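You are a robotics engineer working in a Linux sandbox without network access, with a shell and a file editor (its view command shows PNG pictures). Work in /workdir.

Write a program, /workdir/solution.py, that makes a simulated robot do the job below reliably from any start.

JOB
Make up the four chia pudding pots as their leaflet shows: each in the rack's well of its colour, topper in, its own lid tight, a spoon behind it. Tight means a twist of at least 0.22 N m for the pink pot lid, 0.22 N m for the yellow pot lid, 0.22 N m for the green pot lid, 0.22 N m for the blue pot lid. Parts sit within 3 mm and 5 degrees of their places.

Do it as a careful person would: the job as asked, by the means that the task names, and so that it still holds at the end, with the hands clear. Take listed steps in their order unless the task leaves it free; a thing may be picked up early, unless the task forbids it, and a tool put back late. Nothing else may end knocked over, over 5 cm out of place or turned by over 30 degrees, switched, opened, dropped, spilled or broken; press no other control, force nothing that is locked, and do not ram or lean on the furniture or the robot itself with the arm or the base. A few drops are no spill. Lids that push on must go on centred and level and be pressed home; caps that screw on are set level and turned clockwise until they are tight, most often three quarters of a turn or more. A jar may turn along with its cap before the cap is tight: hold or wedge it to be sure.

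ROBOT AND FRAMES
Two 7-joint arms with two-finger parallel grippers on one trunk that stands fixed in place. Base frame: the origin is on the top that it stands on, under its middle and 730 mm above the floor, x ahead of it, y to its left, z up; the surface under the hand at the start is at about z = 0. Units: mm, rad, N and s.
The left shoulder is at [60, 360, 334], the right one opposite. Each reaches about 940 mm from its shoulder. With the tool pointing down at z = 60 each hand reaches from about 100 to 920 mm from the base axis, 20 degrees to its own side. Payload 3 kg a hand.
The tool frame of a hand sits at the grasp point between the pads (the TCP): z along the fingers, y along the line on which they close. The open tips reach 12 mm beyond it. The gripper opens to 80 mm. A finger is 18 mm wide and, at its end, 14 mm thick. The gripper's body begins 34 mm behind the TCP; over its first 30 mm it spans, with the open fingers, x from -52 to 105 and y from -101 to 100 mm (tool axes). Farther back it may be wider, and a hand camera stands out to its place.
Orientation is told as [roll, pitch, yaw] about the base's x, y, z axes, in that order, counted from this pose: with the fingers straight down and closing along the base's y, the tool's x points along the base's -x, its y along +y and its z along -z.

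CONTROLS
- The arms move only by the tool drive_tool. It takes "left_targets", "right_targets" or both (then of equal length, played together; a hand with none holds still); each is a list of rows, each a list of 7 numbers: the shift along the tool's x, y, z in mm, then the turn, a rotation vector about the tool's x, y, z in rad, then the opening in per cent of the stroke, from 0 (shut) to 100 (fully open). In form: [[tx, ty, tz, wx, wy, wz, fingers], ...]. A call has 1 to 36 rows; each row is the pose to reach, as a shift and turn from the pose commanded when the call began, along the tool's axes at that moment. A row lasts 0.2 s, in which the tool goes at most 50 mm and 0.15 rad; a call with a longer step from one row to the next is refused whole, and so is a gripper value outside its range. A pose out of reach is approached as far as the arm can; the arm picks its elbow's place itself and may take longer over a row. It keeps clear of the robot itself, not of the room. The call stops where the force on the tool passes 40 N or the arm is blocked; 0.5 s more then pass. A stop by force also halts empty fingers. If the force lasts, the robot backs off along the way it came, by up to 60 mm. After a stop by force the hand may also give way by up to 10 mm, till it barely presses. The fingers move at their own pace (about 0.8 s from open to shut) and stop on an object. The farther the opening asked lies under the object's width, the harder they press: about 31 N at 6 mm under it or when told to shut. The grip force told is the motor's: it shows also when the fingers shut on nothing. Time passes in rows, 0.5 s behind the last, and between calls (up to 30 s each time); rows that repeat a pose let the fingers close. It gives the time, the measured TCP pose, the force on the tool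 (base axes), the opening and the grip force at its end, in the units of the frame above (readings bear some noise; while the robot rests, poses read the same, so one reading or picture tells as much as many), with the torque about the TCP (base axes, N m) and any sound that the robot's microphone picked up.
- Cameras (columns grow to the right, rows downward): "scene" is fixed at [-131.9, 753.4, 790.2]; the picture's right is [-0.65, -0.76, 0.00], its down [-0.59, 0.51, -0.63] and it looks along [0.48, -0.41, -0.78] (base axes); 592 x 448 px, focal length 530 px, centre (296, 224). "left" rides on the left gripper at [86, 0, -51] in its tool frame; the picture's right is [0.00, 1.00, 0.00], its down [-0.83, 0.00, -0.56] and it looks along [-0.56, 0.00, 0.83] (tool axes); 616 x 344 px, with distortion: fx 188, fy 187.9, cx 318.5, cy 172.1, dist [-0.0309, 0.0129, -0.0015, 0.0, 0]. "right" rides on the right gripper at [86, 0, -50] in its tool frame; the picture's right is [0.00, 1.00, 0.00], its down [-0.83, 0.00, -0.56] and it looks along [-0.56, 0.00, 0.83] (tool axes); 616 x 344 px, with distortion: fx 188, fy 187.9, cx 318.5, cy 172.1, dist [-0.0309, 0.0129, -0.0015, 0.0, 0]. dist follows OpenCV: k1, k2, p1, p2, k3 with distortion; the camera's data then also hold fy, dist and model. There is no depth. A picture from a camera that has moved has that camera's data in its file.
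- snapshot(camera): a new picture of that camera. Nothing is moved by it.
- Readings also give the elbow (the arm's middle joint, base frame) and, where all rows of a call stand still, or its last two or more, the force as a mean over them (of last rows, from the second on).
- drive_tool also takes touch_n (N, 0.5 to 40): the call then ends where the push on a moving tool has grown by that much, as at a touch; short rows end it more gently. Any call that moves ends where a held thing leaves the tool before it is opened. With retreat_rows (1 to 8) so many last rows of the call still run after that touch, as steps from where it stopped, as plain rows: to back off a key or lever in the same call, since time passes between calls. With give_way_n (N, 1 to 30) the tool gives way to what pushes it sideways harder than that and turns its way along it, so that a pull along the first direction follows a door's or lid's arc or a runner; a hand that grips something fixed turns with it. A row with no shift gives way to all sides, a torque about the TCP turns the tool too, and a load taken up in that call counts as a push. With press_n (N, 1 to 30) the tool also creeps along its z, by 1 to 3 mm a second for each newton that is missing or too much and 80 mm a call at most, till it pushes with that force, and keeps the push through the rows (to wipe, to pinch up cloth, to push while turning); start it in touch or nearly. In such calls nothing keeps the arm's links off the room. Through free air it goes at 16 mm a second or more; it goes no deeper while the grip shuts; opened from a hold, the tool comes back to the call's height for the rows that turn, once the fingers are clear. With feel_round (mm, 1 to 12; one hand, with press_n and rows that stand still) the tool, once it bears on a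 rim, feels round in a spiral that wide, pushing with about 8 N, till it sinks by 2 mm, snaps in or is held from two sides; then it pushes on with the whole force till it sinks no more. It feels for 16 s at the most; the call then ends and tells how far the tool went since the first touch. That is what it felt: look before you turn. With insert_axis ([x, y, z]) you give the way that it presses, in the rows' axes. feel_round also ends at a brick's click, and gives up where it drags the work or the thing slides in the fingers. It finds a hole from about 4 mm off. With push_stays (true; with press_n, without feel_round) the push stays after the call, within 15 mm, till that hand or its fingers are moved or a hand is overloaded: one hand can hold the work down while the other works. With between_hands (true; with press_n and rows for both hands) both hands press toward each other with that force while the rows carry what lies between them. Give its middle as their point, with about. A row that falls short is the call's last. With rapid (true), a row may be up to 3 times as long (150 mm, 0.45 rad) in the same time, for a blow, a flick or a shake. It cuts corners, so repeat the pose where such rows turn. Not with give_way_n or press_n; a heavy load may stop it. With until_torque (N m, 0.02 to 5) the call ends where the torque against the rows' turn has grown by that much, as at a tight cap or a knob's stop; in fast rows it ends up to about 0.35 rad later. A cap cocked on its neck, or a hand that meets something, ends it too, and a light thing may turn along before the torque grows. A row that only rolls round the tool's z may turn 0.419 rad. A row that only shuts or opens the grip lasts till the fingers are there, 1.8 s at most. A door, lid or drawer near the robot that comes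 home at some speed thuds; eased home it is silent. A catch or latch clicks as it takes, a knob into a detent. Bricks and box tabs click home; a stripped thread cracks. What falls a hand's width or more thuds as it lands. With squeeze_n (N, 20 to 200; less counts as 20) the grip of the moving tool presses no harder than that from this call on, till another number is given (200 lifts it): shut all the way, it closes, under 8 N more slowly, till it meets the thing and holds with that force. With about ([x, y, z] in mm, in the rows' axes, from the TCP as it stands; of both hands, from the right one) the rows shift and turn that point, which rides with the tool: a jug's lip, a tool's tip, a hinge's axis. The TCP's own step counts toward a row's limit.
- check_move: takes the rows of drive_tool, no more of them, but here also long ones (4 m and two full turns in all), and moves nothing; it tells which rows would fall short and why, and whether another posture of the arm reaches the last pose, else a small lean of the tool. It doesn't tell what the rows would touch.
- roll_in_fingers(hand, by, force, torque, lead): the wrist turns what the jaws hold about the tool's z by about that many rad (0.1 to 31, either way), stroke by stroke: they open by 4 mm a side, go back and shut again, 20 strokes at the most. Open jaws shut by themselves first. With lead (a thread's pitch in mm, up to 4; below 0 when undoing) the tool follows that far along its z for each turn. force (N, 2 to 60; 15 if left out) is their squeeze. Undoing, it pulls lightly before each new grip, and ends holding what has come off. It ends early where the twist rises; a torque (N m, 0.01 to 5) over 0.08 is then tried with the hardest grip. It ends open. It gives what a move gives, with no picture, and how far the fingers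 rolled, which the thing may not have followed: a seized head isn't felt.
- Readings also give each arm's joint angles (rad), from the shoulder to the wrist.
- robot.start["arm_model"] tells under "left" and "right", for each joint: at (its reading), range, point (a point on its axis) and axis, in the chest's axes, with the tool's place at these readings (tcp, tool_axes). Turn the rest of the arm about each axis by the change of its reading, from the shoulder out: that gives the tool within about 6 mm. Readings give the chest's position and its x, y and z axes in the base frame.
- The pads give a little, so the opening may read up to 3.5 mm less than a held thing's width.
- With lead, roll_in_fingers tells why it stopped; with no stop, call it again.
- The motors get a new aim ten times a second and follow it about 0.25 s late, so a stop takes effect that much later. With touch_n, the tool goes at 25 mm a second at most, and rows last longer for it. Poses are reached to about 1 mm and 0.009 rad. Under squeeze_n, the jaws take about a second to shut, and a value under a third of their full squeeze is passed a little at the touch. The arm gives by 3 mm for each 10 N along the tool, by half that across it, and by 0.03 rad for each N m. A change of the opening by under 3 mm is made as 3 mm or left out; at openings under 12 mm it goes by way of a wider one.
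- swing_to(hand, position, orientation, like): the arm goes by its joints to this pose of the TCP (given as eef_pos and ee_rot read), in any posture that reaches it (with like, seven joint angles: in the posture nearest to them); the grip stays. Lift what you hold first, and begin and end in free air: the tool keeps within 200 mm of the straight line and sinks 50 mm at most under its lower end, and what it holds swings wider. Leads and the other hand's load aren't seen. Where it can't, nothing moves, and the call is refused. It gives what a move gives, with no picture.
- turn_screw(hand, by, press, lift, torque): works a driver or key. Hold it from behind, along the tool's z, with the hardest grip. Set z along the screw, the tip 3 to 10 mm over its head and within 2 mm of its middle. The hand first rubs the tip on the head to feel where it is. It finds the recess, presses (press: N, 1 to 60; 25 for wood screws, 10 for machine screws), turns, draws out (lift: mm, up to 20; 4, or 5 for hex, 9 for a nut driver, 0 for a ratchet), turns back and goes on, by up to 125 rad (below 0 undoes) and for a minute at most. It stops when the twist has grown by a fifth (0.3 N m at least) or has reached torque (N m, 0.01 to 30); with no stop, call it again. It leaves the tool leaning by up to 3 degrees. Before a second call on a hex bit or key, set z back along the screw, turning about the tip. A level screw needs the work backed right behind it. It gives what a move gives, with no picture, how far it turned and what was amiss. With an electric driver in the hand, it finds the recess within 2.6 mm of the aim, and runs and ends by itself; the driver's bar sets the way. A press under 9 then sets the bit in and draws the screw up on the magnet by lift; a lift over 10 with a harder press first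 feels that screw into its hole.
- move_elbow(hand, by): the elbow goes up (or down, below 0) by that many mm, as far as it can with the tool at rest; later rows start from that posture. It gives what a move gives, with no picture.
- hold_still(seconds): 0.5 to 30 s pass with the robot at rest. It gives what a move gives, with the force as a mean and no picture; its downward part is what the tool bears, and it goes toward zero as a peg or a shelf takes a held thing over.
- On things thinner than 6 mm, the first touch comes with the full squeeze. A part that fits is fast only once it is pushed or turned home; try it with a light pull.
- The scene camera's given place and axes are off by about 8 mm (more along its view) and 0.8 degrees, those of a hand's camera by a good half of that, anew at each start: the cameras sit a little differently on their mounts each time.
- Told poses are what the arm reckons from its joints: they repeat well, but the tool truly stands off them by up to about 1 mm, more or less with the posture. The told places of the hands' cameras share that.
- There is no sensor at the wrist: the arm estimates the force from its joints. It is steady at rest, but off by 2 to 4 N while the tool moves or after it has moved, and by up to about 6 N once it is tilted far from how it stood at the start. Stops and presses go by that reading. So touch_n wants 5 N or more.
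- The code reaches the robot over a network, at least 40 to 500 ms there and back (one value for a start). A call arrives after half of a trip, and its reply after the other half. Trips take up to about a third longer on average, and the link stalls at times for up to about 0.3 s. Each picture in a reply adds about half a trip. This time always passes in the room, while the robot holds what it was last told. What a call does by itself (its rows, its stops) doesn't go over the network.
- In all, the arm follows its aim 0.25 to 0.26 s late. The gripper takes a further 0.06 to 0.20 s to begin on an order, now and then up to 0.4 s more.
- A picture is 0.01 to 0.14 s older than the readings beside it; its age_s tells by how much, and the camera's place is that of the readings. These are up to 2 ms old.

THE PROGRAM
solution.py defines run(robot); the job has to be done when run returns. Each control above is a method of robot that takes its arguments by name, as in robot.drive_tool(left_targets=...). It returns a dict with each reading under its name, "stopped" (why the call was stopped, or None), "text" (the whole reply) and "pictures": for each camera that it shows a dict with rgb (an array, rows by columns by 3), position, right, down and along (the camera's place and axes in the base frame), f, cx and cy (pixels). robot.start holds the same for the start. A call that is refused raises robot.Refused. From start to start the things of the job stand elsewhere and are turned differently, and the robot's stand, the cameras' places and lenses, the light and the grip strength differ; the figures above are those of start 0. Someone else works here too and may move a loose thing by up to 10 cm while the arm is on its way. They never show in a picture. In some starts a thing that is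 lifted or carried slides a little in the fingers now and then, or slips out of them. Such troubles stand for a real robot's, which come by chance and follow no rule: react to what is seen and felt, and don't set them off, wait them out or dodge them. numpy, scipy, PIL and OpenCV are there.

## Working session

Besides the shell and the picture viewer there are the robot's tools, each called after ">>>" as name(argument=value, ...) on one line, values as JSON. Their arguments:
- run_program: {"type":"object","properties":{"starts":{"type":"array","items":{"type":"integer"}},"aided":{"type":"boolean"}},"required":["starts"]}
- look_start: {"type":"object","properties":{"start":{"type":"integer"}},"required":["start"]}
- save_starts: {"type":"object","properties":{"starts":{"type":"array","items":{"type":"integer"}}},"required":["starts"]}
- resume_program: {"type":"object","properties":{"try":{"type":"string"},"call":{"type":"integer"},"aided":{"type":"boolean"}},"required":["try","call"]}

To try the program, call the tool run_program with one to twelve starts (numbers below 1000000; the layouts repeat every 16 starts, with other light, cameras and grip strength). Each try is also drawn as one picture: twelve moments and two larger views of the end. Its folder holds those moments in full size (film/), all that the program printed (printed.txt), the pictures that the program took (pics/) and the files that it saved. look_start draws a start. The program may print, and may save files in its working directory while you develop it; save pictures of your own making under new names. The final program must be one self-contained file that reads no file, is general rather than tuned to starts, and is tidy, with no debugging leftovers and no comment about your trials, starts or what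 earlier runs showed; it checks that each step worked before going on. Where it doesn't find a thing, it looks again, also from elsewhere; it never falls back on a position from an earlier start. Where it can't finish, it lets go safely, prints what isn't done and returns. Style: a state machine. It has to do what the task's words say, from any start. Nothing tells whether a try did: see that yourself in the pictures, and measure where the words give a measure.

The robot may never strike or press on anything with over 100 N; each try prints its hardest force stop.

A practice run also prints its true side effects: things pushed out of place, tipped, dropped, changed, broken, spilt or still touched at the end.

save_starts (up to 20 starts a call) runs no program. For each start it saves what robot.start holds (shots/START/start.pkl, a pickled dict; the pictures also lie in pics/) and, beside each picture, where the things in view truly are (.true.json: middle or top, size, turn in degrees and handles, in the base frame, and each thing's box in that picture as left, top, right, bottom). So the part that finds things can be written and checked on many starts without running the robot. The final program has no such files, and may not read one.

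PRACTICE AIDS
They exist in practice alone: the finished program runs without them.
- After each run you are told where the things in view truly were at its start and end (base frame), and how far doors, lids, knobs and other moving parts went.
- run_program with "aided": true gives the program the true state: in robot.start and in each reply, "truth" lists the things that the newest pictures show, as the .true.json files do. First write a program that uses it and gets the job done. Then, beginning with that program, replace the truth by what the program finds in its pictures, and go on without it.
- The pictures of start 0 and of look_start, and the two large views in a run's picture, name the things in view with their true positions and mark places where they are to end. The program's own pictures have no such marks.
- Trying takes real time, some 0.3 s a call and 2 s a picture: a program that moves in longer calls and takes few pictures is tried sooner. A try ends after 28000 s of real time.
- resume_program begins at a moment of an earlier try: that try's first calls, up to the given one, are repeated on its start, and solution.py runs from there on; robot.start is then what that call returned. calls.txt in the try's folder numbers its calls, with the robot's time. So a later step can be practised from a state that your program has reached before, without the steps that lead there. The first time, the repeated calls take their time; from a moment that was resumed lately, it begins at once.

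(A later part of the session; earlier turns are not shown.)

```bash
cd /workdir; cat src/f_job.py
```

```text
# ---------------------------------------------------------------------------------------------
# Looking about
# ---------------------------------------------------------------------------------------------

LOOKING_DOWN = rad(34)
SURVEY_VIEWS = (("right", 390, -130), ("right", 390, 130), ("left", 390, 520), ("left", 390, 260))
SPARE_VIEWS = (("left", 450, 390), ("left", 330, 680), ("right", 450, 0), ("right", 420, -330))
SURVEY_SHIFTS = (0, 60, -60)
VIEW_YAWS, VIEW_LEANS = np.radians([-140, -40, 0, 40, 140, 180]), np.radians([-32, -16, 0, 16, 32])
TABLE_MIDDLE, TABLE_HALF = vec(330, 170), vec(320, 620)
ANY_WAY_UP = [rot_z(rad(yaw)) @ rot_y(rad(tilt)) for tilt in range(0, 181, 45) for yaw in range(0, 360, 45)
              if tilt % 180 or not yaw]
ASTRAY_SPREAD = vec(15, 15, 15, 0.5, 0.5, 0.5)


class Crew:
    """The two arms in the room: one works while the other is parked, and both look for things."""

    def __init__(self, robot):
        self.arms = {side: Arm(robot, side) for side in ("right", "left")}
        self.room = Room(self.arms.values())
        self.parked = set()
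        self.worker = self.load = None
        self.mishap = None  # where the hand was when something last went wrong

    def travel(self, arm, point, yaw, lean):
        load = self.load if arm is self.worker else None
        way = self.room.way_to(arm, point, yaw, lean, load)
        if way is None and load is None:
            arm.swing_home()
            way = self.room.way_to(arm, point, yaw, lean)
        if way is None:
            raise Trouble(f"the {arm.side} arm finds no way")
        arm.travel(way)

    def park(self, arm):
        if arm not in self.parked:
            self.travel(arm, arm.home, arm.bearing(arm.home), 0)
            self.parked.add(arm)

    def make_way_for(self, arm):
        for other in self.arms.values():
            if other is not arm:
                self.park(other)
        self.parked.discard(arm)
        self.worker = arm

    def go(self, arm, point, yaw, lean):
        self.make_way_for(arm)
        self.travel(arm, point, yaw, lean)

    def view_from(self, side, x, y):
        arm = self.arms[side]
        self.go(arm, vec(x, y, 340), 0, LOOKING_DOWN)
        return arm.camera.snap()

    def views_of(self, place, sides):
        """Two pictures of a place from different ones of some (yaw, distance) sides, the nearer the better."""
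        options, yaws, pictures = [], [], []
        for arm, (yaw, away), lean in product(self.arms.values(), sides, VIEW_LEANS):
            axes = attitude(yaw, lean)
            point = at_height(place - away * heading(yaw), 260) - axes @ arm.camera.seat[0]
            cost = self.room.cost(arm, [point], axes, FULL_OPENING, least_margin=8)
            aside = abs(math.atan2(away, 260 - place[2]) + lean - LOOKING_DOWN)
            options.append((cost + 10 * aside + 0.1 * away + 20 * (arm in self.parked), arm, point, yaw, lean))
        for cost, arm, point, yaw, lean in sorted(options, key=lambda option: option[0]):
            if len(pictures) < 2 and cost < math.inf and all(abs(wrap(yaw - taken)) > 1 for taken in yaws):
                self.make_way_for(arm)
                arm.opening = FULL_OPENING
                way = self.room.way_to(arm, point, yaw, lean)
                if way:
                    arm.travel(way)
                    yaws.append(yaw)
                    pictures.append(arm.camera.snap())
        if not pictures:
            raise Trouble("no hand can go to look")
        return pictures

    def calibrate(self, arm, pictures):
        """Learn a camera's error and colour cast from the rack, seen from three sides."""
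        rack, camera = self.room.rack, arm.camera
        for swivel in np.radians([-90, 0, 90]) - arm.outward * rad(25):
            options = []
            for along, lean in ((along, rad(lean)) for along in range(-130, 131, 20) for lean in (10, 20, 30)):
                point = rack.point(vec(20, along, 180))
                yaw = arm.bearing(point) + swivel
                axes = attitude(yaw, lean)
                merit = min(arm.margin(point, axes), 25) - 0.1 * abs(along) - 6 * lean - 0.2 * arm.intrusion(point, axes)
                options.append((merit, tuple(point), yaw, lean))
            _, point, yaw, lean = max(options)
            self.go(arm, vec(*point), yaw, lean)
            pictures.append(camera.snap())
        own = [picture for picture in pictures if picture.camera is camera]
        fit = fit_shape(rack.outline, own, rack.place, rack.axes, rack.spread, (10, 8, 6, 4, 3, 2, 2), calibrate=True)
        if not fit.holds(0.5):
            raise Trouble(f"the {arm.side} camera does not show the rack where it was found")
        rack.take(fit)
        camera.error = fit.camera_error
        floors = [np.vstack([p.sample(p.chroma(), rack.point(rack.well(colour) + 8 * spokes(24))) for p in own]) - chroma
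                  for colour, chroma in WELL_CHROMA.items()]
        camera.cast += np.mean([np.median(floor, 0) for floor in floors if len(floor)], 0)
        for picture in own:
            picture.renew()

    def find(self, shape, pictures, centre=TABLE_MIDDLE, half_size=TABLE_HALF):
        """Look for a thing that stands on the table, and take its pose. Tells whether it was found."""
        others = self.room.blocks([shape]) if isinstance(shape, Part) else []
        fits = []
        guesses = search(shape, pictures, centre, half_size, count=14 if others else 2)
        for place, axes in guesses + [(at_height(shape.place, 0), rot_z(shape.yaw))]:
            if all(block.distance(place + UP) > shape.radius - 8 for block in others if block.top > 1):
                fits += [fit_shape(shape.outline, pictures, place, rot_z(turn) @ axes, shape.spread) for turn in shape.twins]
        fits = [fit for fit in fits if fit.holds(shape.least_support, 40) and shape.matches(pictures, fit)]
        if fits:
            shape.take(max(fits, key=lambda fit: fit.merit))
        return bool(fits)

    def find_astray(self, part, pictures, centre, half_size, heights):
        """Look for a part that lies any way up, perhaps on other things. Tells whether it was found."""
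        part.astray, others = True, self.room.blocks([part])
        middles = [middle for cue, z in product(part.patches, heights)
                   for middle, _ in search(Patch(cue), pictures, centre, vec(half_size, half_size), z, count=3)]
        fits = []
        for middle, axes in product(middles + [part.middle], ANY_WAY_UP):
            near = sorted(pictures, key=lambda picture: norm(picture.eye - middle))[:2]
            guess = middle - part.height / 2 * axes[:, 2]
            fit = fit_shape(part.outline, near, guess, axes, ASTRAY_SPREAD, (12, 8, 5, 3, 2))
            points = fit.place + part.body() @ fit.axes.T
            possible = points[:, 2].min() > -6 and all(block.distance(points.mean(0)) > 0 for block in others)
            if possible and fit.holds(part.least_support, 40) and part.matches(near, fit):
                fits.append(fit)
        if fits:
            part.take(max(fits, key=lambda fit: fit.merit))
        return bool(fits)

    def confirm(self, shape, pictures):
        """Refine a thing's pose. Tells whether it still is about where it was."""
        fit = fit_shape(shape.outline, pictures, shape.place, shape.axes, shape.spread, (8, 5, 3, 2))
        there = fit.holds(shape.least_support) and shape.matches(pictures, fit)
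        if there:
            shape.take(fit)
        return there

    def locate_rack(self, pictures):
        if not self.find(self.room.rack, pictures, self.room.rack.place, vec(130, 130)):
            raise Trouble("the rack is not where it was")

    def find_rack(self, pictures, spare):
        rack = self.room.rack
        while not any(self.find(rack, [picture]) for picture in pictures[::-1]):
            if not spare:
                raise Trouble("the rack is nowhere to be seen")
            pictures.append(self.view_from(*spare.pop(0)))
        for side in ("left", "right"):
            if not self.arms[side].camera.error.any():
                self.calibrate(self.arms[side], pictures)
        self.confirm(rack, pictures)

    def survey(self, shift):
        """Find the rack and all that is not in it yet, from further places if need be."""
        room = self.room
        first, spare = ([(side, x, y + shift) for side, x, y in views] for views in (SURVEY_VIEWS, SPARE_VIEWS))
        pictures = [self.view_from(*view) for view in first]
        room.parts = room.rack.inside()
        room.carve(pictures)
        self.find_rack(pictures, spare)
        wanted = [room.comb] + sorted((part for part in room.kit if part not in room.parts), key=lambda p: p.astray)
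        for part in room.kit:
            part.astray = False
        while True:
            for shape in list(wanted):
                if self.find(shape, pictures):
                    wanted.remove(shape)
                    room.parts += [shape] if isinstance(shape, Part) else shape.spoons
            if not wanted or not spare:
                break
            room.carve(pictures)
            pictures += [self.view_from(*spare.pop(0)) for _ in spare[:2]]
            room.carve(pictures)
        for part in (part for part in wanted if part in room.kit and self.mishap is not None):
            room.parts += [part] if self.find_astray(part, pictures, self.mishap, 350, (25, 60, 95)) else []
        room.carve(pictures)


# ---------------------------------------------------------------------------------------------
# The job
# ---------------------------------------------------------------------------------------------

class State(Enum):
    SURVEY = auto()
    STAND_UP = auto()
    HAND_OVER = auto()
    MAKE_ROOM = auto()
    CHOOSE = auto()
    FETCH = auto()
    LAY_DOWN = auto()
    INSERT = auto()
    TIGHTEN = auto()
    TURN = auto()
    CHECK = auto()
    RELEASE = auto()
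    SET_DOWN = auto()
    INSPECT = auto()
    FINISH = auto()
    END = auto()


@dataclass
class Step:
    """One thing to do for the pot of one colour. Stages are taken in the leaflet's order."""
    stage: int
    state: State
    shape: type
    colour: str
    text: str
    done: bool = False
    tries: int = 0

    def takes(self, part):
        return isinstance(part, self.shape) and part.kind in (self.colour, TOPPING[self.colour], "spoon")


RECIPE = ((0, State.FETCH, Pot, "{} pot in its well"), (1, State.FETCH, Topper, "topper in the {} pot"),
          (2, State.FETCH, Lid, "{} lid on"), (2, State.TIGHTEN, Lid, "{} lid tight"),
          (3, State.FETCH, Spoon, "spoon behind the {} pot"), (3, State.TURN, Spoon, "spoon facing the {} pot"))
AFTER_TROUBLE = {State.SURVEY: State.SURVEY, State.CHECK: State.SURVEY, State.RELEASE: State.SET_DOWN,
                 State.SET_DOWN: State.FINISH, State.INSPECT: State.CHOOSE, State.FINISH: State.END}
MOST_TRIES, MOST_SURVEYS, MOST_INSPECTIONS, MOST_MOVES, MOST_REMEDIES = 5, 15, 3, 2, 8
LIGHT_PUSH, MEDIUM_PUSH, _, FIRM_PUSH = PUSH_STEPS = (10.0, 18.0, 24.0, 29.0)
TIGHT_TWIST = 0.26
RUN_DOWN, LONGEST_STROKE, FIRM_STROKE = rad(470), rad(240), rad(45)
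LID_OPENING, BOWL_OPENING, BOWL_TIPS, BOWL_THICKNESS = 70.0, 22.0, 95.5, 5.0
MOST_PECKS, PECK_AREA = 30, 1.3
MEETING, MEETING_LEAN = vec(460, 0, 320), rad(-50)
ASIDE = np.radians([0, 45, -45, 90, -90])


class Job(Crew):
    def __init__(self, robot):
        super().__init__(robot)
        self.refused = robot.Refused
        self.steps = [Step(stage, state, shape, colour, text.format(colour))
                      for colour in COLOURS for stage, state, shape, text in RECIPE]
        self.step = self.grip = self.spot = None
        self.suspect = None  # a part that, if it is lost, may be in the step's place
        self.surveys = self.inspections = 0

    def run(self):
        states = {State.SURVEY: self.look_round, State.STAND_UP: self.stand_up, State.HAND_OVER: self.hand_over,
                  State.MAKE_ROOM: self.make_room, State.CHOOSE: self.choose,
                  State.FETCH: self.fetch, State.LAY_DOWN: self.lay_down, State.INSERT: self.insert,
                  State.TIGHTEN: self.tighten, State.TURN: self.turn, State.CHECK: self.check,
                  State.RELEASE: self.release, State.SET_DOWN: self.set_down, State.INSPECT: self.inspect,
                  State.FINISH: self.finish}
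        state = State.SURVEY
        while state is not State.END:
            try:
                state = states[state]()
            except (Trouble, self.refused) as trouble:
                print(f"{self.step.text if self.step else 'Looking round'}: {trouble}")
                state = AFTER_TROUBLE.get(state, State.RELEASE)

    def look_round(self):
        self.surveys += 1
        if self.surveys > MOST_SURVEYS:
            return State.FINISH
        self.survey(SURVEY_SHIFTS[(self.surveys - 1) % len(SURVEY_SHIFTS)])
        return State.STAND_UP

    def upcoming(self):
        """The next open step of each pot; a pot whose step has been given up is left as it is."""
        steps = [next((s for s in self.steps if s.colour == colour and not s.done), None) for colour in COLOURS]
        return [step for step in steps if step and step.tries < MOST_TRIES]

    def choose(self):
        if not self.upcoming():
            return State.INSPECT if self.inspections < MOST_INSPECTIONS else State.FINISH
        self.step = min(self.upcoming(), key=lambda step: (step.stage, step.tries, step.state is State.FETCH))
        self.step.tries += 1
        self.grip = self.suspect = None
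        return self.step.state

    # -- Taking a part ------------------------------------------------------------------------

    def loose_parts(self):
        return [part for part in self.room.parts if not part.astray and part not in self.room.rack.inside()]

    def way_to_seat(self, arm, load, seat, before=()):
        """The yaw at which a hand can lower a load to a seat and the route there, or None."""
        for _, yaw in seat_yaws(self.room, arm, load, seat)[:12:2]:
            over, _ = load.tool_pose(seat.place + seat.rise * UP, yaw)
            down_and_up = [load.tool_pose(seat.place + up * UP, yaw) for up in (-4, ABOVE, 2 * ABOVE)]
            way = self.room.way_to(arm, over, yaw, load.lean, load, before, down_and_up)
            if way:
                return yaw, way
        return None

    def carry_to(self, seat):
        """Bring the load over a seat. Gives the hand's yaw there."""
        found = self.way_to_seat(self.grip.arm, self.load, seat)
        if not found:
            raise Trouble(f"the hand cannot bring the {self.load.part.name} to its place")
        self.grip.arm.travel(found[1])
        self.check_load()
        return found[0]

    def spot_for_load(self):
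        spots = spots_for(self.room, self.arms.values(), self.load.part)
        return next((spot for spot in spots if self.way_to_seat(self.grip.arm, self.load, spot)), None)

    def approach(self, parts, seat):
< truncated lines 312-497 >
...ap()
        self.measure_load(picture)
        self.locate_rack([picture])

    def aim(self, doubt):
        """Bring the load over its seat and look. Gives the seat's place and the hand's yaw."""
        arm, load, colour = self.grip.arm, self.load, self.step.colour
        if doubt:
            self.look_past_load()
        for _ in range(4):
            yaw, lean = self.carry_to(self.room.seat_for(load.part, colour)), load.lean
            picture = arm.camera.snap()
            self.measure_load(picture)
            if not doubt and not self.shows_rack(picture):
                return self.aim(doubt=True)
            foot = self.measure_seat(picture, self.room.rack.seat(load.part, colour))
            if norm((load.tool_pose(foot, yaw)[0] - arm.place)[:2]) < 8 and abs(load.lean - lean) < rad(4):
                return foot, yaw
        raise Trouble(f"the {load.part.name} does not keep still in the fingers")

    def short_of(self, foot):
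        arm = self.grip.arm
        return (arm.place + arm.axes @ self.load.place - foot)[2]

    def lower_round_part(self, foot, yaw):
        arm, part = self.grip.arm, self.load.part
        point, axes = self.load.tool_pose(foot, yaw)
        arm.settle_at(point + (part.entry - part.seat + 6) * UP, axes)
        if not arm.feel_to(point - 4 * UP, axes):
            arm.feel_to(point - 12 * UP, axes)
        for _ in range(2):
            self.check_load()
            if self.short_of(foot) < part.tolerance:
                return True
            arm.stay(2, feel_round=3, **arm.pressing(LIGHT_PUSH))
            arm.ease_off()
        return self.short_of(foot) < part.tolerance

    def lower_spoon(self, foot, yaw):
        """Peck for the hole, each time where it most likely is after the misses so far."""
        arm, load, depth = self.grip.arm, self.load, Spoon.entry - Spoon.seat
        offsets = np.array(list(product(np.arange(-6, 6.1, 0.3), np.arange(-4.5, 4.6, 0.3), [0])))
        places, chance = foot + offsets @ rot_z(yaw).T, np.exp(-0.5 * (offsets ** 2) @ vec(0.25, 0.45, 0))
        for _ in range(MOST_PECKS):
            point, axes = load.tool_pose(places[chance.argmax()], yaw)
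            arm.settle_at(point + (depth + 4) * UP, axes)
            for push in (5, 10):
                if self.short_of(foot) > 1:
                    arm.feel_to(point, axes, push)
            self.check_load()
            if self.short_of(foot) < Spoon.tolerance:
                return True
            missed = arm.place + arm.axes @ load.place
            chance *= 1 - 0.8 * np.exp(-((places - missed)[:, :2] ** 2).sum(1) / PECK_AREA)
            arm.move_to(arm.place + 4 * UP)
        return False

    def insert(self):
        arm, part = self.grip.arm, self.load.part
        lower = self.lower_spoon if isinstance(part, Spoon) else self.lower_round_part
        for doubt in (False, True, True):
            if lower(*self.aim(doubt)):
                break
            arm.move_to(arm.place + ABOVE * UP)
        else:
            raise Trouble(f"the {part.name} does not go in")
        self.put_in_rack(part, arm.axes @ self.load.axes)
        self.let_go()
        if not part.is_at(self.look_at([arm.camera.snap()], part)):
            return State.CHECK
        self.step.done = True
        return State.CHOOSE

    def put_in_rack(self, part, axes):
        rack = self.room.rack
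        part.rest_on(Seat(rack.point(rack.seat(part, self.step.colour))))
        if isinstance(part, Spoon):
            part.stand(at_height(part.place, Pot.seat), axes)
            if part in self.room.comb.spoons:
                self.room.comb.spoons.remove(part)
        rack.filling(type(part), self.step.colour).append(part)
        if part not in self.room.parts:
            self.room.parts.append(part)

    def let_go(self):
        arm, part = self.grip.arm, self.load.part
        self.load = None
        arm.set_opening(part.width + (27 if isinstance(part, Spoon) else 12))
        away = arm.place - 45 * arm.axes[:, 2] if isinstance(part, Spoon) else arm.place + 20 * UP
        arm.move([(away, arm.axes), (away + 35 * UP, arm.axes)])

    def look_at(self, pictures, part):
        """How a part in the rack sits, or None if it is not there."""
        fits = [fit_shape(part.outline, pictures, part.place + up * UP, part.axes, part.leeway, (8, 5, 3, 2))
                for up in part.rests]
        fit = max(fits, key=lambda f: f.support - 0.005 * norm(f.place - part.place))
        return fit if fit.holds(0.75 * part.least_support) and part.matches(pictures, fit) else None

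    # -- Turning a part in its place ------------------------------------------------------------

    def hover_for(self, sweeps, tips, opening):
        """Bring a hand over some fingertips' place, for the first of some sweeps that it can make."""
        for sweep in sweeps[:20]:
            arm, turning = sweep.arm, sweep.poses(tips)
            self.make_way_for(arm)
            arm.opening = opening
            way = self.room.way_to(arm, sweep.point(tips) + ABOVE * UP, sweep.first, sweep.lean,
                                   after=turning + sweep.poses(tips + 2 * ABOVE * UP)[-1:])
            if way:
                arm.travel(way)
                return sweep
        raise Trouble("no hand can turn it")

    def come_down(self, sweep, tips, part):
        arm, (point, axes) = sweep.arm, sweep.poses(tips)[0]
        arm.settle_at(point + 28 * UP, axes)
        if arm.is_barred(point, axes):
            raise Trouble(f"the fingers met something beside the {part.name}")

    def screw(self, sweep, lid, angle, push, **options):
        """One stroke: grip a lid, push on it, turn it and let go. Gives the reason of an early stop."""
        arm = sweep.arm
        behind = (sweep.first - yaw_and_lean(arm.axes)[0] + 0.2) % math.tau - 0.2
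        if behind > 0.05:
            back = replace(sweep, first=sweep.first - behind, last=sweep.first).poses(lid.place + Lid.tips * UP)
            arm.move(back)
            arm.settle_at(*back[-1], shift=1.5)
        arm.close_on(Lid.width, lid.name)
        for part_push in (value for value in PUSH_STEPS if value <= push):
            arm.stay(3, **arm.pressing(part_push))
        stopped = arm.spin(-angle, **arm.pressing(push), **options)
        lid.place[2] = max(lid.place[2] - THREAD_DEPTH * angle / THREAD_TURN, Lid.seat - THREAD_DEPTH)
        arm.ease_off()
        arm.set_opening(LID_OPENING)
        return stopped

    def tighten(self):
        """Run a lid down its thread, then twist it under a firm push, which keeps the pot from turning along."""
        room, stack = self.room, self.room.rack.stacks[self.step.colour]
        lid = stack[-1]
        sweeps = sweeps_for(room, self.arms.values(), lid.place + (Lid.tips - 2) * UP, LID_OPENING, stack, TURNING_LEANS)
        sweeps.sort(key=lambda s: 0.1 * s.cost + 4 * s.lean + 0.5 * (s.arm in self.parked) - min(s.span, math.pi))
        sweep = self.hover_for(sweeps, lid.place + Lid.tips * UP, LID_OPENING)
        arm = sweep.arm
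        fit = self.look_at([arm.camera.snap()], lid)
        if fit is None:
            raise Trouble(f"the {lid.name} is not on its pot")
        lid.place = at_height(fit.place, lid.place[2])
        self.come_down(sweep, lid.place + Lid.tips * UP, lid)
        strokes = math.ceil(RUN_DOWN / min(sweep.span, LONGEST_STROKE))
        for _ in range(strokes):
            self.screw(sweep, lid, RUN_DOWN / strokes, LIGHT_PUSH if self.step.tries == 1 else MEDIUM_PUSH)
        short = min(sweep.span, FIRM_STROKE)
        snug = any(not self.screw(sweep, lid, short, FIRM_PUSH) for _ in range(3))
        stops = (self.screw(sweep, lid, short, FIRM_PUSH, until_torque=TIGHT_TWIST) for _ in range(4))
        tight = snug and any("the torque" in str(stop) for stop in stops)
        arm.move_to(arm.place + ABOVE * UP)
        fit = self.look_at([arm.camera.snap()], lid)
        if not tight or fit is None or fit.place[2] > Lid.seat - THREAD_DEPTH / 2:
            raise Trouble(f"the {lid.name} has not come down tight")
        self.step.done = True
        return State.CHOOSE

    def turns_for(self, spoon):
        """The sweeps, best first, that begin with the pads on a bowl's faces and turn it toward its pot."""
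        rack, turns = self.room.rack, []
        firsts = spoon.yaw + math.pi * (np.arange(-4, 4) + 0.5)
        angles = (rack.yaw - spoon.yaw) % math.tau - vec(0, math.tau)
        for free in sweeps_for(self.room, self.arms.values(), spoon.point(BOWL_TIPS * UP), BOWL_OPENING,
                               rack.inside([self.step.colour]), TURNING_LEANS[:3]):
            for first, angle in product(firsts[(firsts <= free.first) & (firsts >= free.last)], angles):
                last = np.clip(first + angle, free.last, free.first)
                cost = 0.1 * free.cost + 10 * abs(first + angle - last) + abs(angle) + 25 * free.lean
                turns.append(replace(free, cost=cost + (free.arm in self.parked), first=first, last=last))
        return sorted(turns, key=lambda sweep: sweep.cost)

    def turn(self):
        """Take a standing spoon by the faces of its bowl, push it home and turn its hollow toward the pot."""
        rack, colour = self.room.rack, self.step.colour
        spoon = rack.spoons[colour][0]
        for _ in range(3):
            tips = spoon.point(BOWL_TIPS * UP)
            sweep = self.hover_for(self.turns_for(spoon), tips, BOWL_OPENING)
            arm = sweep.arm
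            picture = arm.camera.snap()
            if not self.shows_rack(picture):
                self.locate_rack([picture])
                if norm(spoon.point(BOWL_TIPS * UP) - tips) > 5:
                    continue
            hole = self.measure_seat(picture, rack.hole(colour))
            self.come_down(sweep, spoon.point(BOWL_TIPS * UP), spoon)
            arm.close_on(BOWL_THICKNESS, spoon.name)
            turning = sweep.poses(at_height(hole, Pot.seat + BOWL_TIPS))
            if arm.place[2] > turning[0][0][2] + 3:
                arm.move_to(at_height(hole, arm.place[2]))
                arm.feel_to(*turning[0])
            arm.move([(at_height(point, arm.place[2]), axes) for point, axes in turning])
            spoon.stand(rack.point(at_height(rack.hole(colour), Pot.seat)), rot_z(sweep.last - sweep.first) @ spoon.axes)
            arm.set_opening(BOWL_OPENING)
            arm.move_to(arm.place + ABOVE * UP)
            if abs(wrap(rack.yaw - spoon.yaw)) < rad(2):
                self.step.done = True
                return State.CHOOSE
        raise Trouble("the spoon could not be turned far enough")

    # -- Checking, making good, and the end -----------------------------------------------------

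    def audit(self, colour):
        """Look at the uppermost part in a well and at its spoon, and open the steps that do not hold.

        A part that sits askew is loose again where it is. Tells whether none has been lost.
        """
        rack, count = self.room.rack, len(self.room.parts)
        sides = [(rack.yaw + yaw, 180) for yaw in VIEW_YAWS]
        pictures = self.views_of(rack.point((rack.well(colour) + rack.hole(colour)) / 2), sides)
        self.locate_rack(pictures)
        for part in rack.stacks[colour][-1:] + rack.spoons[colour]:
            fit, steps = self.look_at(pictures, part), [s for s in self.steps if s.colour == colour and s.takes(part)]
            if fit and isinstance(part, Lid):
                part.place[2] = np.clip(fit.place[2], Lid.seat - THREAD_DEPTH, Lid.seat)
                steps[1].done &= fit.place[2] < Lid.seat - THREAD_DEPTH / 2
            if fit and isinstance(part, Spoon) and (fit.place[2] > Pot.seat + 4 or fit.tilt > rad(5)):
                part.take(fit)
                steps[1].done = False
            if part.is_at(fit) or (fit and isinstance(part, Spoon)):
                steps[0].done = True
                continue
            rack.filling(type(part), colour).remove(part)
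            for step in steps:
                step.done = False
            if fit and fit.place[2] > part.seat + 1.5:
                part.place = fit.place
            else:
                self.room.parts.remove(part)
        return len(self.room.parts) == count

    def check(self):
        """See whether the step's part is in its place after all, or no longer is."""
        step, rack = self.step, self.room.rack
        if step is None:
            return State.SURVEY
        if self.suspect is not None and self.suspect not in rack.inside():
            self.put_in_rack(self.suspect, self.worker.axes)
        if any(step.takes(part) for part in rack.inside([step.colour])) and self.audit(step.colour):
            return State.CHOOSE
        return State.SURVEY

    def inspect(self):
        """Look at all four pots once more."""
        rack = self.room.rack
        self.inspections += 1
        colours = sorted(COLOURS, key=lambda colour: norm(rack.point(rack.well(colour)) - self.worker.place))
        none_lost = all([self.audit(colour) for colour in colours if rack.inside([colour])])
        if not self.upcoming():
            return State.FINISH
        return State.CHOOSE if none_lost else State.SURVEY

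    def put_back(self):
        """Take the load back to where it came from."""
        grip, load = self.grip, self.load
        hover, over, around = grip.places()
        lean = grip.lean if grip.hold else load.lean
        self.travel(grip.arm, hover, grip.yaw, lean)
        grip.arm.move_to(over)
        grip.arm.feel_to(around - 5 * UP, attitude(grip.yaw, lean))
        self.let_go()
        self.suspect = None

    def release(self):
        """Get the working hand empty and clear."""
        arm = self.worker
        self.mishap = arm.place
        arm.ease_off()
        if self.holding():
            self.put_back()
        else:
            if self.grip and not self.suspect:
                self.room.barred.append((self.grip.places()[-1], self.grip.axes))
            self.load = None
            arm.set_opening(min(arm.width + 12, FULL_OPENING) if arm.opening == 0 else arm.opening)
            arm.move_to(arm.within_reach(arm.place + ABOVE * UP, arm.axes))
        return State.CHECK

    def set_down(self):
        """Lower a load that cannot be taken back onto what is under it."""
        if self.holding():
            self.worker.feel_to(at_height(self.worker.place, 0), self.worker.axes)
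            self.let_go()
        self.load = None
        return State.SURVEY

    def finish(self):
        left = [step.text for step in self.steps if not step.done]
        print("Not done: " + "; ".join(left) if left else "All four pots are made up.")
        side = self.worker.side if self.worker else "left"
        self.view_from(*min((view for view in SURVEY_VIEWS if view[0] == side),
                            key=lambda view: abs(view[2] - self.room.rack.place[1])))
        return State.END


def run(robot):
    Job(robot).run()
```

```bash
cd /workdir; sed -n 308,502p src/f_job.py
```

```text
        spots = spots_for(self.room, self.arms.values(), self.load.part)
        return next((spot for spot in spots if self.way_to_seat(self.grip.arm, self.load, spot)), None)

    def approach(self, parts, seat):
        """Bring a hand to where it can take one of some parts and carry it to a seat. Tells whether one can."""
        grips = [grip for part in parts for grip in grips_for(self.room, self.arms.values(), part, seat)]
        for grip in sorted(grips, key=lambda g: g.cost + 2 * (g.arm in self.parked))[:16]:
            arm, poses = grip.arm, [(place, grip.axes) for place in grip.places()]
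            self.make_way_for(arm)
            arm.opening = FULL_OPENING
            way = self.room.way_to(arm, grip.lookout(), grip.yaw, grip.lean, after=poses)
            if way:
                self.grip = grip
                arm.travel(way)
                if seat is None or self.way_to_seat(arm, grip.load(), seat, poses + poses[::-1]):
                    return True
        return False

    def pick_up(self):
        grip = self.grip
        arm, part = grip.arm, grip.part
        picture = arm.camera.snap()
        if not self.confirm(self.room.comb if isinstance(part, Spoon) else part, [picture]):
            raise Trouble(f"the {part.name} is not where it was")
        if isinstance(part, Spoon):
            if not self.confirm(part, [picture]):
                self.room.comb.spoons.remove(part)
                raise Trouble("the spoon is not in its slot")
            grip.yaw = yaw_of(part.axes, 2)
        hover, over, around = grip.places()
        arm.opening = grip.opening
        arm.move_to(hover, grip.axes)
        if arm.is_barred(over, grip.axes, 9) or arm.is_barred(around, grip.axes):
            raise Trouble(f"the fingers met something beside the {part.name}")
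        arm.close_on(part.width, part.name)
        self.load, self.suspect = grip.load(arm.pose), part
        arm.move([(over, grip.axes), (hover, grip.axes)])
        self.check_load()

    def fetch(self):
        step, room = self.step, self.room
        parts = [part for part in self.loose_parts() if step.takes(part)]
        if not parts:
            self.suspect = next((part for part in room.kit if step.takes(part) and part not in room.parts), None)
            raise Trouble("the part has not been found")
        if not self.approach(parts, room.seat_for(parts[0], step.colour)):
            raise Trouble(f"no hand can take the {parts[0].name}")
        self.pick_up()
        if self.grip.lean > STEADY_LEAN:
            self.spot = self.spot_for_load()
            if self.spot:
                return State.LAY_DOWN
        return State.INSERT

    def stand_up(self):
        """Look closely at a part that lies astray, and take up what has to be moved so that it stands again."""
        room, arms = self.room, self.arms.values()
        self.step = self.grip = self.suspect = None
        for stray in (part for part in room.parts if part.astray and part.moves < MOST_REMEDIES):
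            stray.moves += 1
            pictures = self.views_of(stray.middle, list(product(YAWS[::3], (80, 180, 260))))
            if not self.find_astray(stray, pictures, stray.middle, 60, stray.middle[2:]):
                raise Trouble(f"the {stray.name} is not where it was")
            for _, part, self.spot in remedies(room, arms, stray)[:8]:
                if self.approach([part], self.spot):
                    self.pick_up()
                    return State.LAY_DOWN if self.spot else State.HAND_OVER
        return State.MAKE_ROOM

    def hand_over(self):
        """Hold out a part that is upside down, and let the other hand take it by its other end."""
        giver, part = self.grip.arm, self.load.part
        taker = next(arm for arm in self.arms.values() if arm is not giver)
        yaw, self.load.tilt = taker.outward * math.pi / 2, math.pi / 2
        away = 110 * heading(yaw)
        self.travel(giver, MEETING - away, yaw, MEETING_LEAN)
        self.measure_load(giver.camera.snap())
        giver.settle_at(*self.load.tool_pose(MEETING, yaw))
        self.check_load()
        point = giver.place + giver.axes @ (self.load.place + (part.tips + tip_drop(0)) * self.load.axes[:, 2])
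        level = attitude(-yaw, -math.pi / 2)
        across = level @ rot_z(-yaw)
        self.parked.discard(taker)
        taker.opening = FULL_OPENING
        self.travel(taker, point + away, -yaw, MEETING_LEAN)
        taker.move([(point + away, level), (point + away, across), (point + 0.4 * away, across)])
        if taker.is_barred(point, across):
            raise Trouble(f"the fingers met something beside the {part.name}")
        taker.close_on(part.width, part.name)
        giver.set_opening(FULL_OPENING)
        part.rest_on(Seat(part.middle - part.extent(tilt_of(part.axes)) * UP))
        self.worker, self.grip = taker, Grip(0, taker, part, taker.bearing(part.place), 0.0)
        self.load = self.grip.load()
        giver.move([(MEETING - away, giver.axes), (MEETING - away, attitude(yaw, MEETING_LEAN))])
        self.park(giver)
        taker.move([(point, level), (point, attitude(-yaw, MEETING_LEAN))])
        self.check_load()
        self.spot = self.spot_for_load()
        if not self.spot:
            raise Trouble(f"there is no room for the {part.name}")
        return State.LAY_DOWN

    def make_room(self):
        """Take up a part if the pots in the rack would be in the way of the hand that is to fetch it."""
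        room, arms = self.room, self.arms.values()
        self.step = self.grip = self.suspect = None
        parts = [part for part in self.loose_parts() if isinstance(part, (Topper, Lid)) and part.moves < MOST_MOVES]
        for part in sorted(parts, key=lambda p: p.moves):
            spots = spots_for(room, arms, part) if hemmed_in(room, arms, part) else ()
            self.spot = next((spot for spot in spots if grips_for(room, arms, part, spot)), None)
            if self.spot and self.approach([part], self.spot):
                part.moves += 1
                self.pick_up()
                return State.LAY_DOWN
        return State.CHOOSE

    def lay_down(self):
        """Put the load on a bare spot of the table, from which it is taken anew."""
        arm, part, yaw = self.grip.arm, self.load.part, self.carry_to(self.spot)
        righted = part.astray and self.spot.yaw is None
        if righted:
            self.measure_load(arm.camera.snap())
            yaw = self.carry_to(self.spot)
        arm.is_barred(*self.load.tool_pose(self.spot.place - UP, yaw))
        down, axes = arm.pose
        self.let_go()
        self.suspect = None
        part.rest_on(self.spot)
        if not part.astray and not self.sees_standing(part):
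            self.wipe_off(down, axes)
            if not self.sees_standing(part) and righted:
                raise Trouble(f"the {part.name} does not stand")
        return State.CHOOSE if self.step else State.STAND_UP

    def sees_standing(self, part):
        return self.find(part, [self.worker.camera.snap()], part.place, vec(40, 40))

    def wipe_off(self, down, axes):
        """Dip the open hand to the table, in case the part that it has let go there clings to a finger."""
        up = self.worker.place
        self.worker.feel_to(down - 4 * UP, axes, 12)
        self.worker.move_to(up)

    def holding(self):
        return self.load is not None and abs(self.grip.arm.width - self.load.part.width) < 4

    def check_load(self):
        if not self.holding():
            raise Trouble(f"the {self.load.part.name} has left the fingers")

    # -- Putting it in place ------------------------------------------------------------------

    def measure_load(self, picture):
        """See how the part lies in the fingers by now."""
        load = self.load
        place, axes = picture.tool_place + picture.tool_axes @ load.place, picture.tool_axes @ load.axes
        frame = picture.tool_axes @ attitude(0, load.lean).T
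        fits = [fit_shape(load.part.outline, [picture], start, axes, load.part.play, (8, 5, 3, 2), frame)
                for start in place - np.outer((0, 5, 10, 15), frame[:, 2])]
        fit = max(fits, key=lambda f: f.support - 0.02 * norm(f.place - place))
        if fit.holds(0.3):
            load.place = picture.tool_axes.T @ (fit.place - picture.tool_place)
            load.axes = picture.tool_axes.T @ fit.axes
        picture.hide(picture.tool_place + load.points() @ picture.tool_axes.T)

    def shows_rack(self, picture):
        """Whether a picture bears out the rack's pose. The more edges it shows, the more it may correct it."""
        rack = self.room.rack
        fit = fit_shape(rack.outline, [picture], rack.place, rack.axes, vec(4, 4, 1, 0, 0, 0.01), (8, 5, 3, 2))
        shown = fit.holds(0.52) and norm(fit.place - rack.place) < fit.count / 25
        if shown:
            rack.take(fit)
        return shown

    def measure_seat(self, picture, seat):
        """Where a point of the rack is, by the edges round it."""
        rack = self.room.rack
        fit = fit_shape(rack.outline_round(seat, 100), [picture], rack.place, rack.axes, vec(1, 1, 1, 0, 0, 0), (2, 2))
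        return fit.place + fit.axes @ seat if fit.holds(0.5, 40) else rack.point(seat)

    def look_past_load(self):
        """Find the rack anew from higher up and aside, where the load hides less of it."""
        arm = self.grip.arm
        yaw, _ = yaw_and_lean(arm.axes)
        lean = max(self.load.lean, 0)
        axes = attitude(yaw, lean)
        points = [at_height(arm.place + 80 * heading(yaw + turn), 170 + norm(self.load.place)) for turn in ASIDE]
        point = min(points, key=lambda p: max(EASY, self.room.cost(arm, [p], axes, arm.width)))
        self.travel(arm, arm.within_reach(point, axes), yaw, lean)
        picture = arm.camera.snap()
        self.measure_load(picture)
        self.locate_rack([picture])

    def aim(self, doubt):
        """Bring the load over its seat and look. Gives the seat's place and the hand's yaw."""
```

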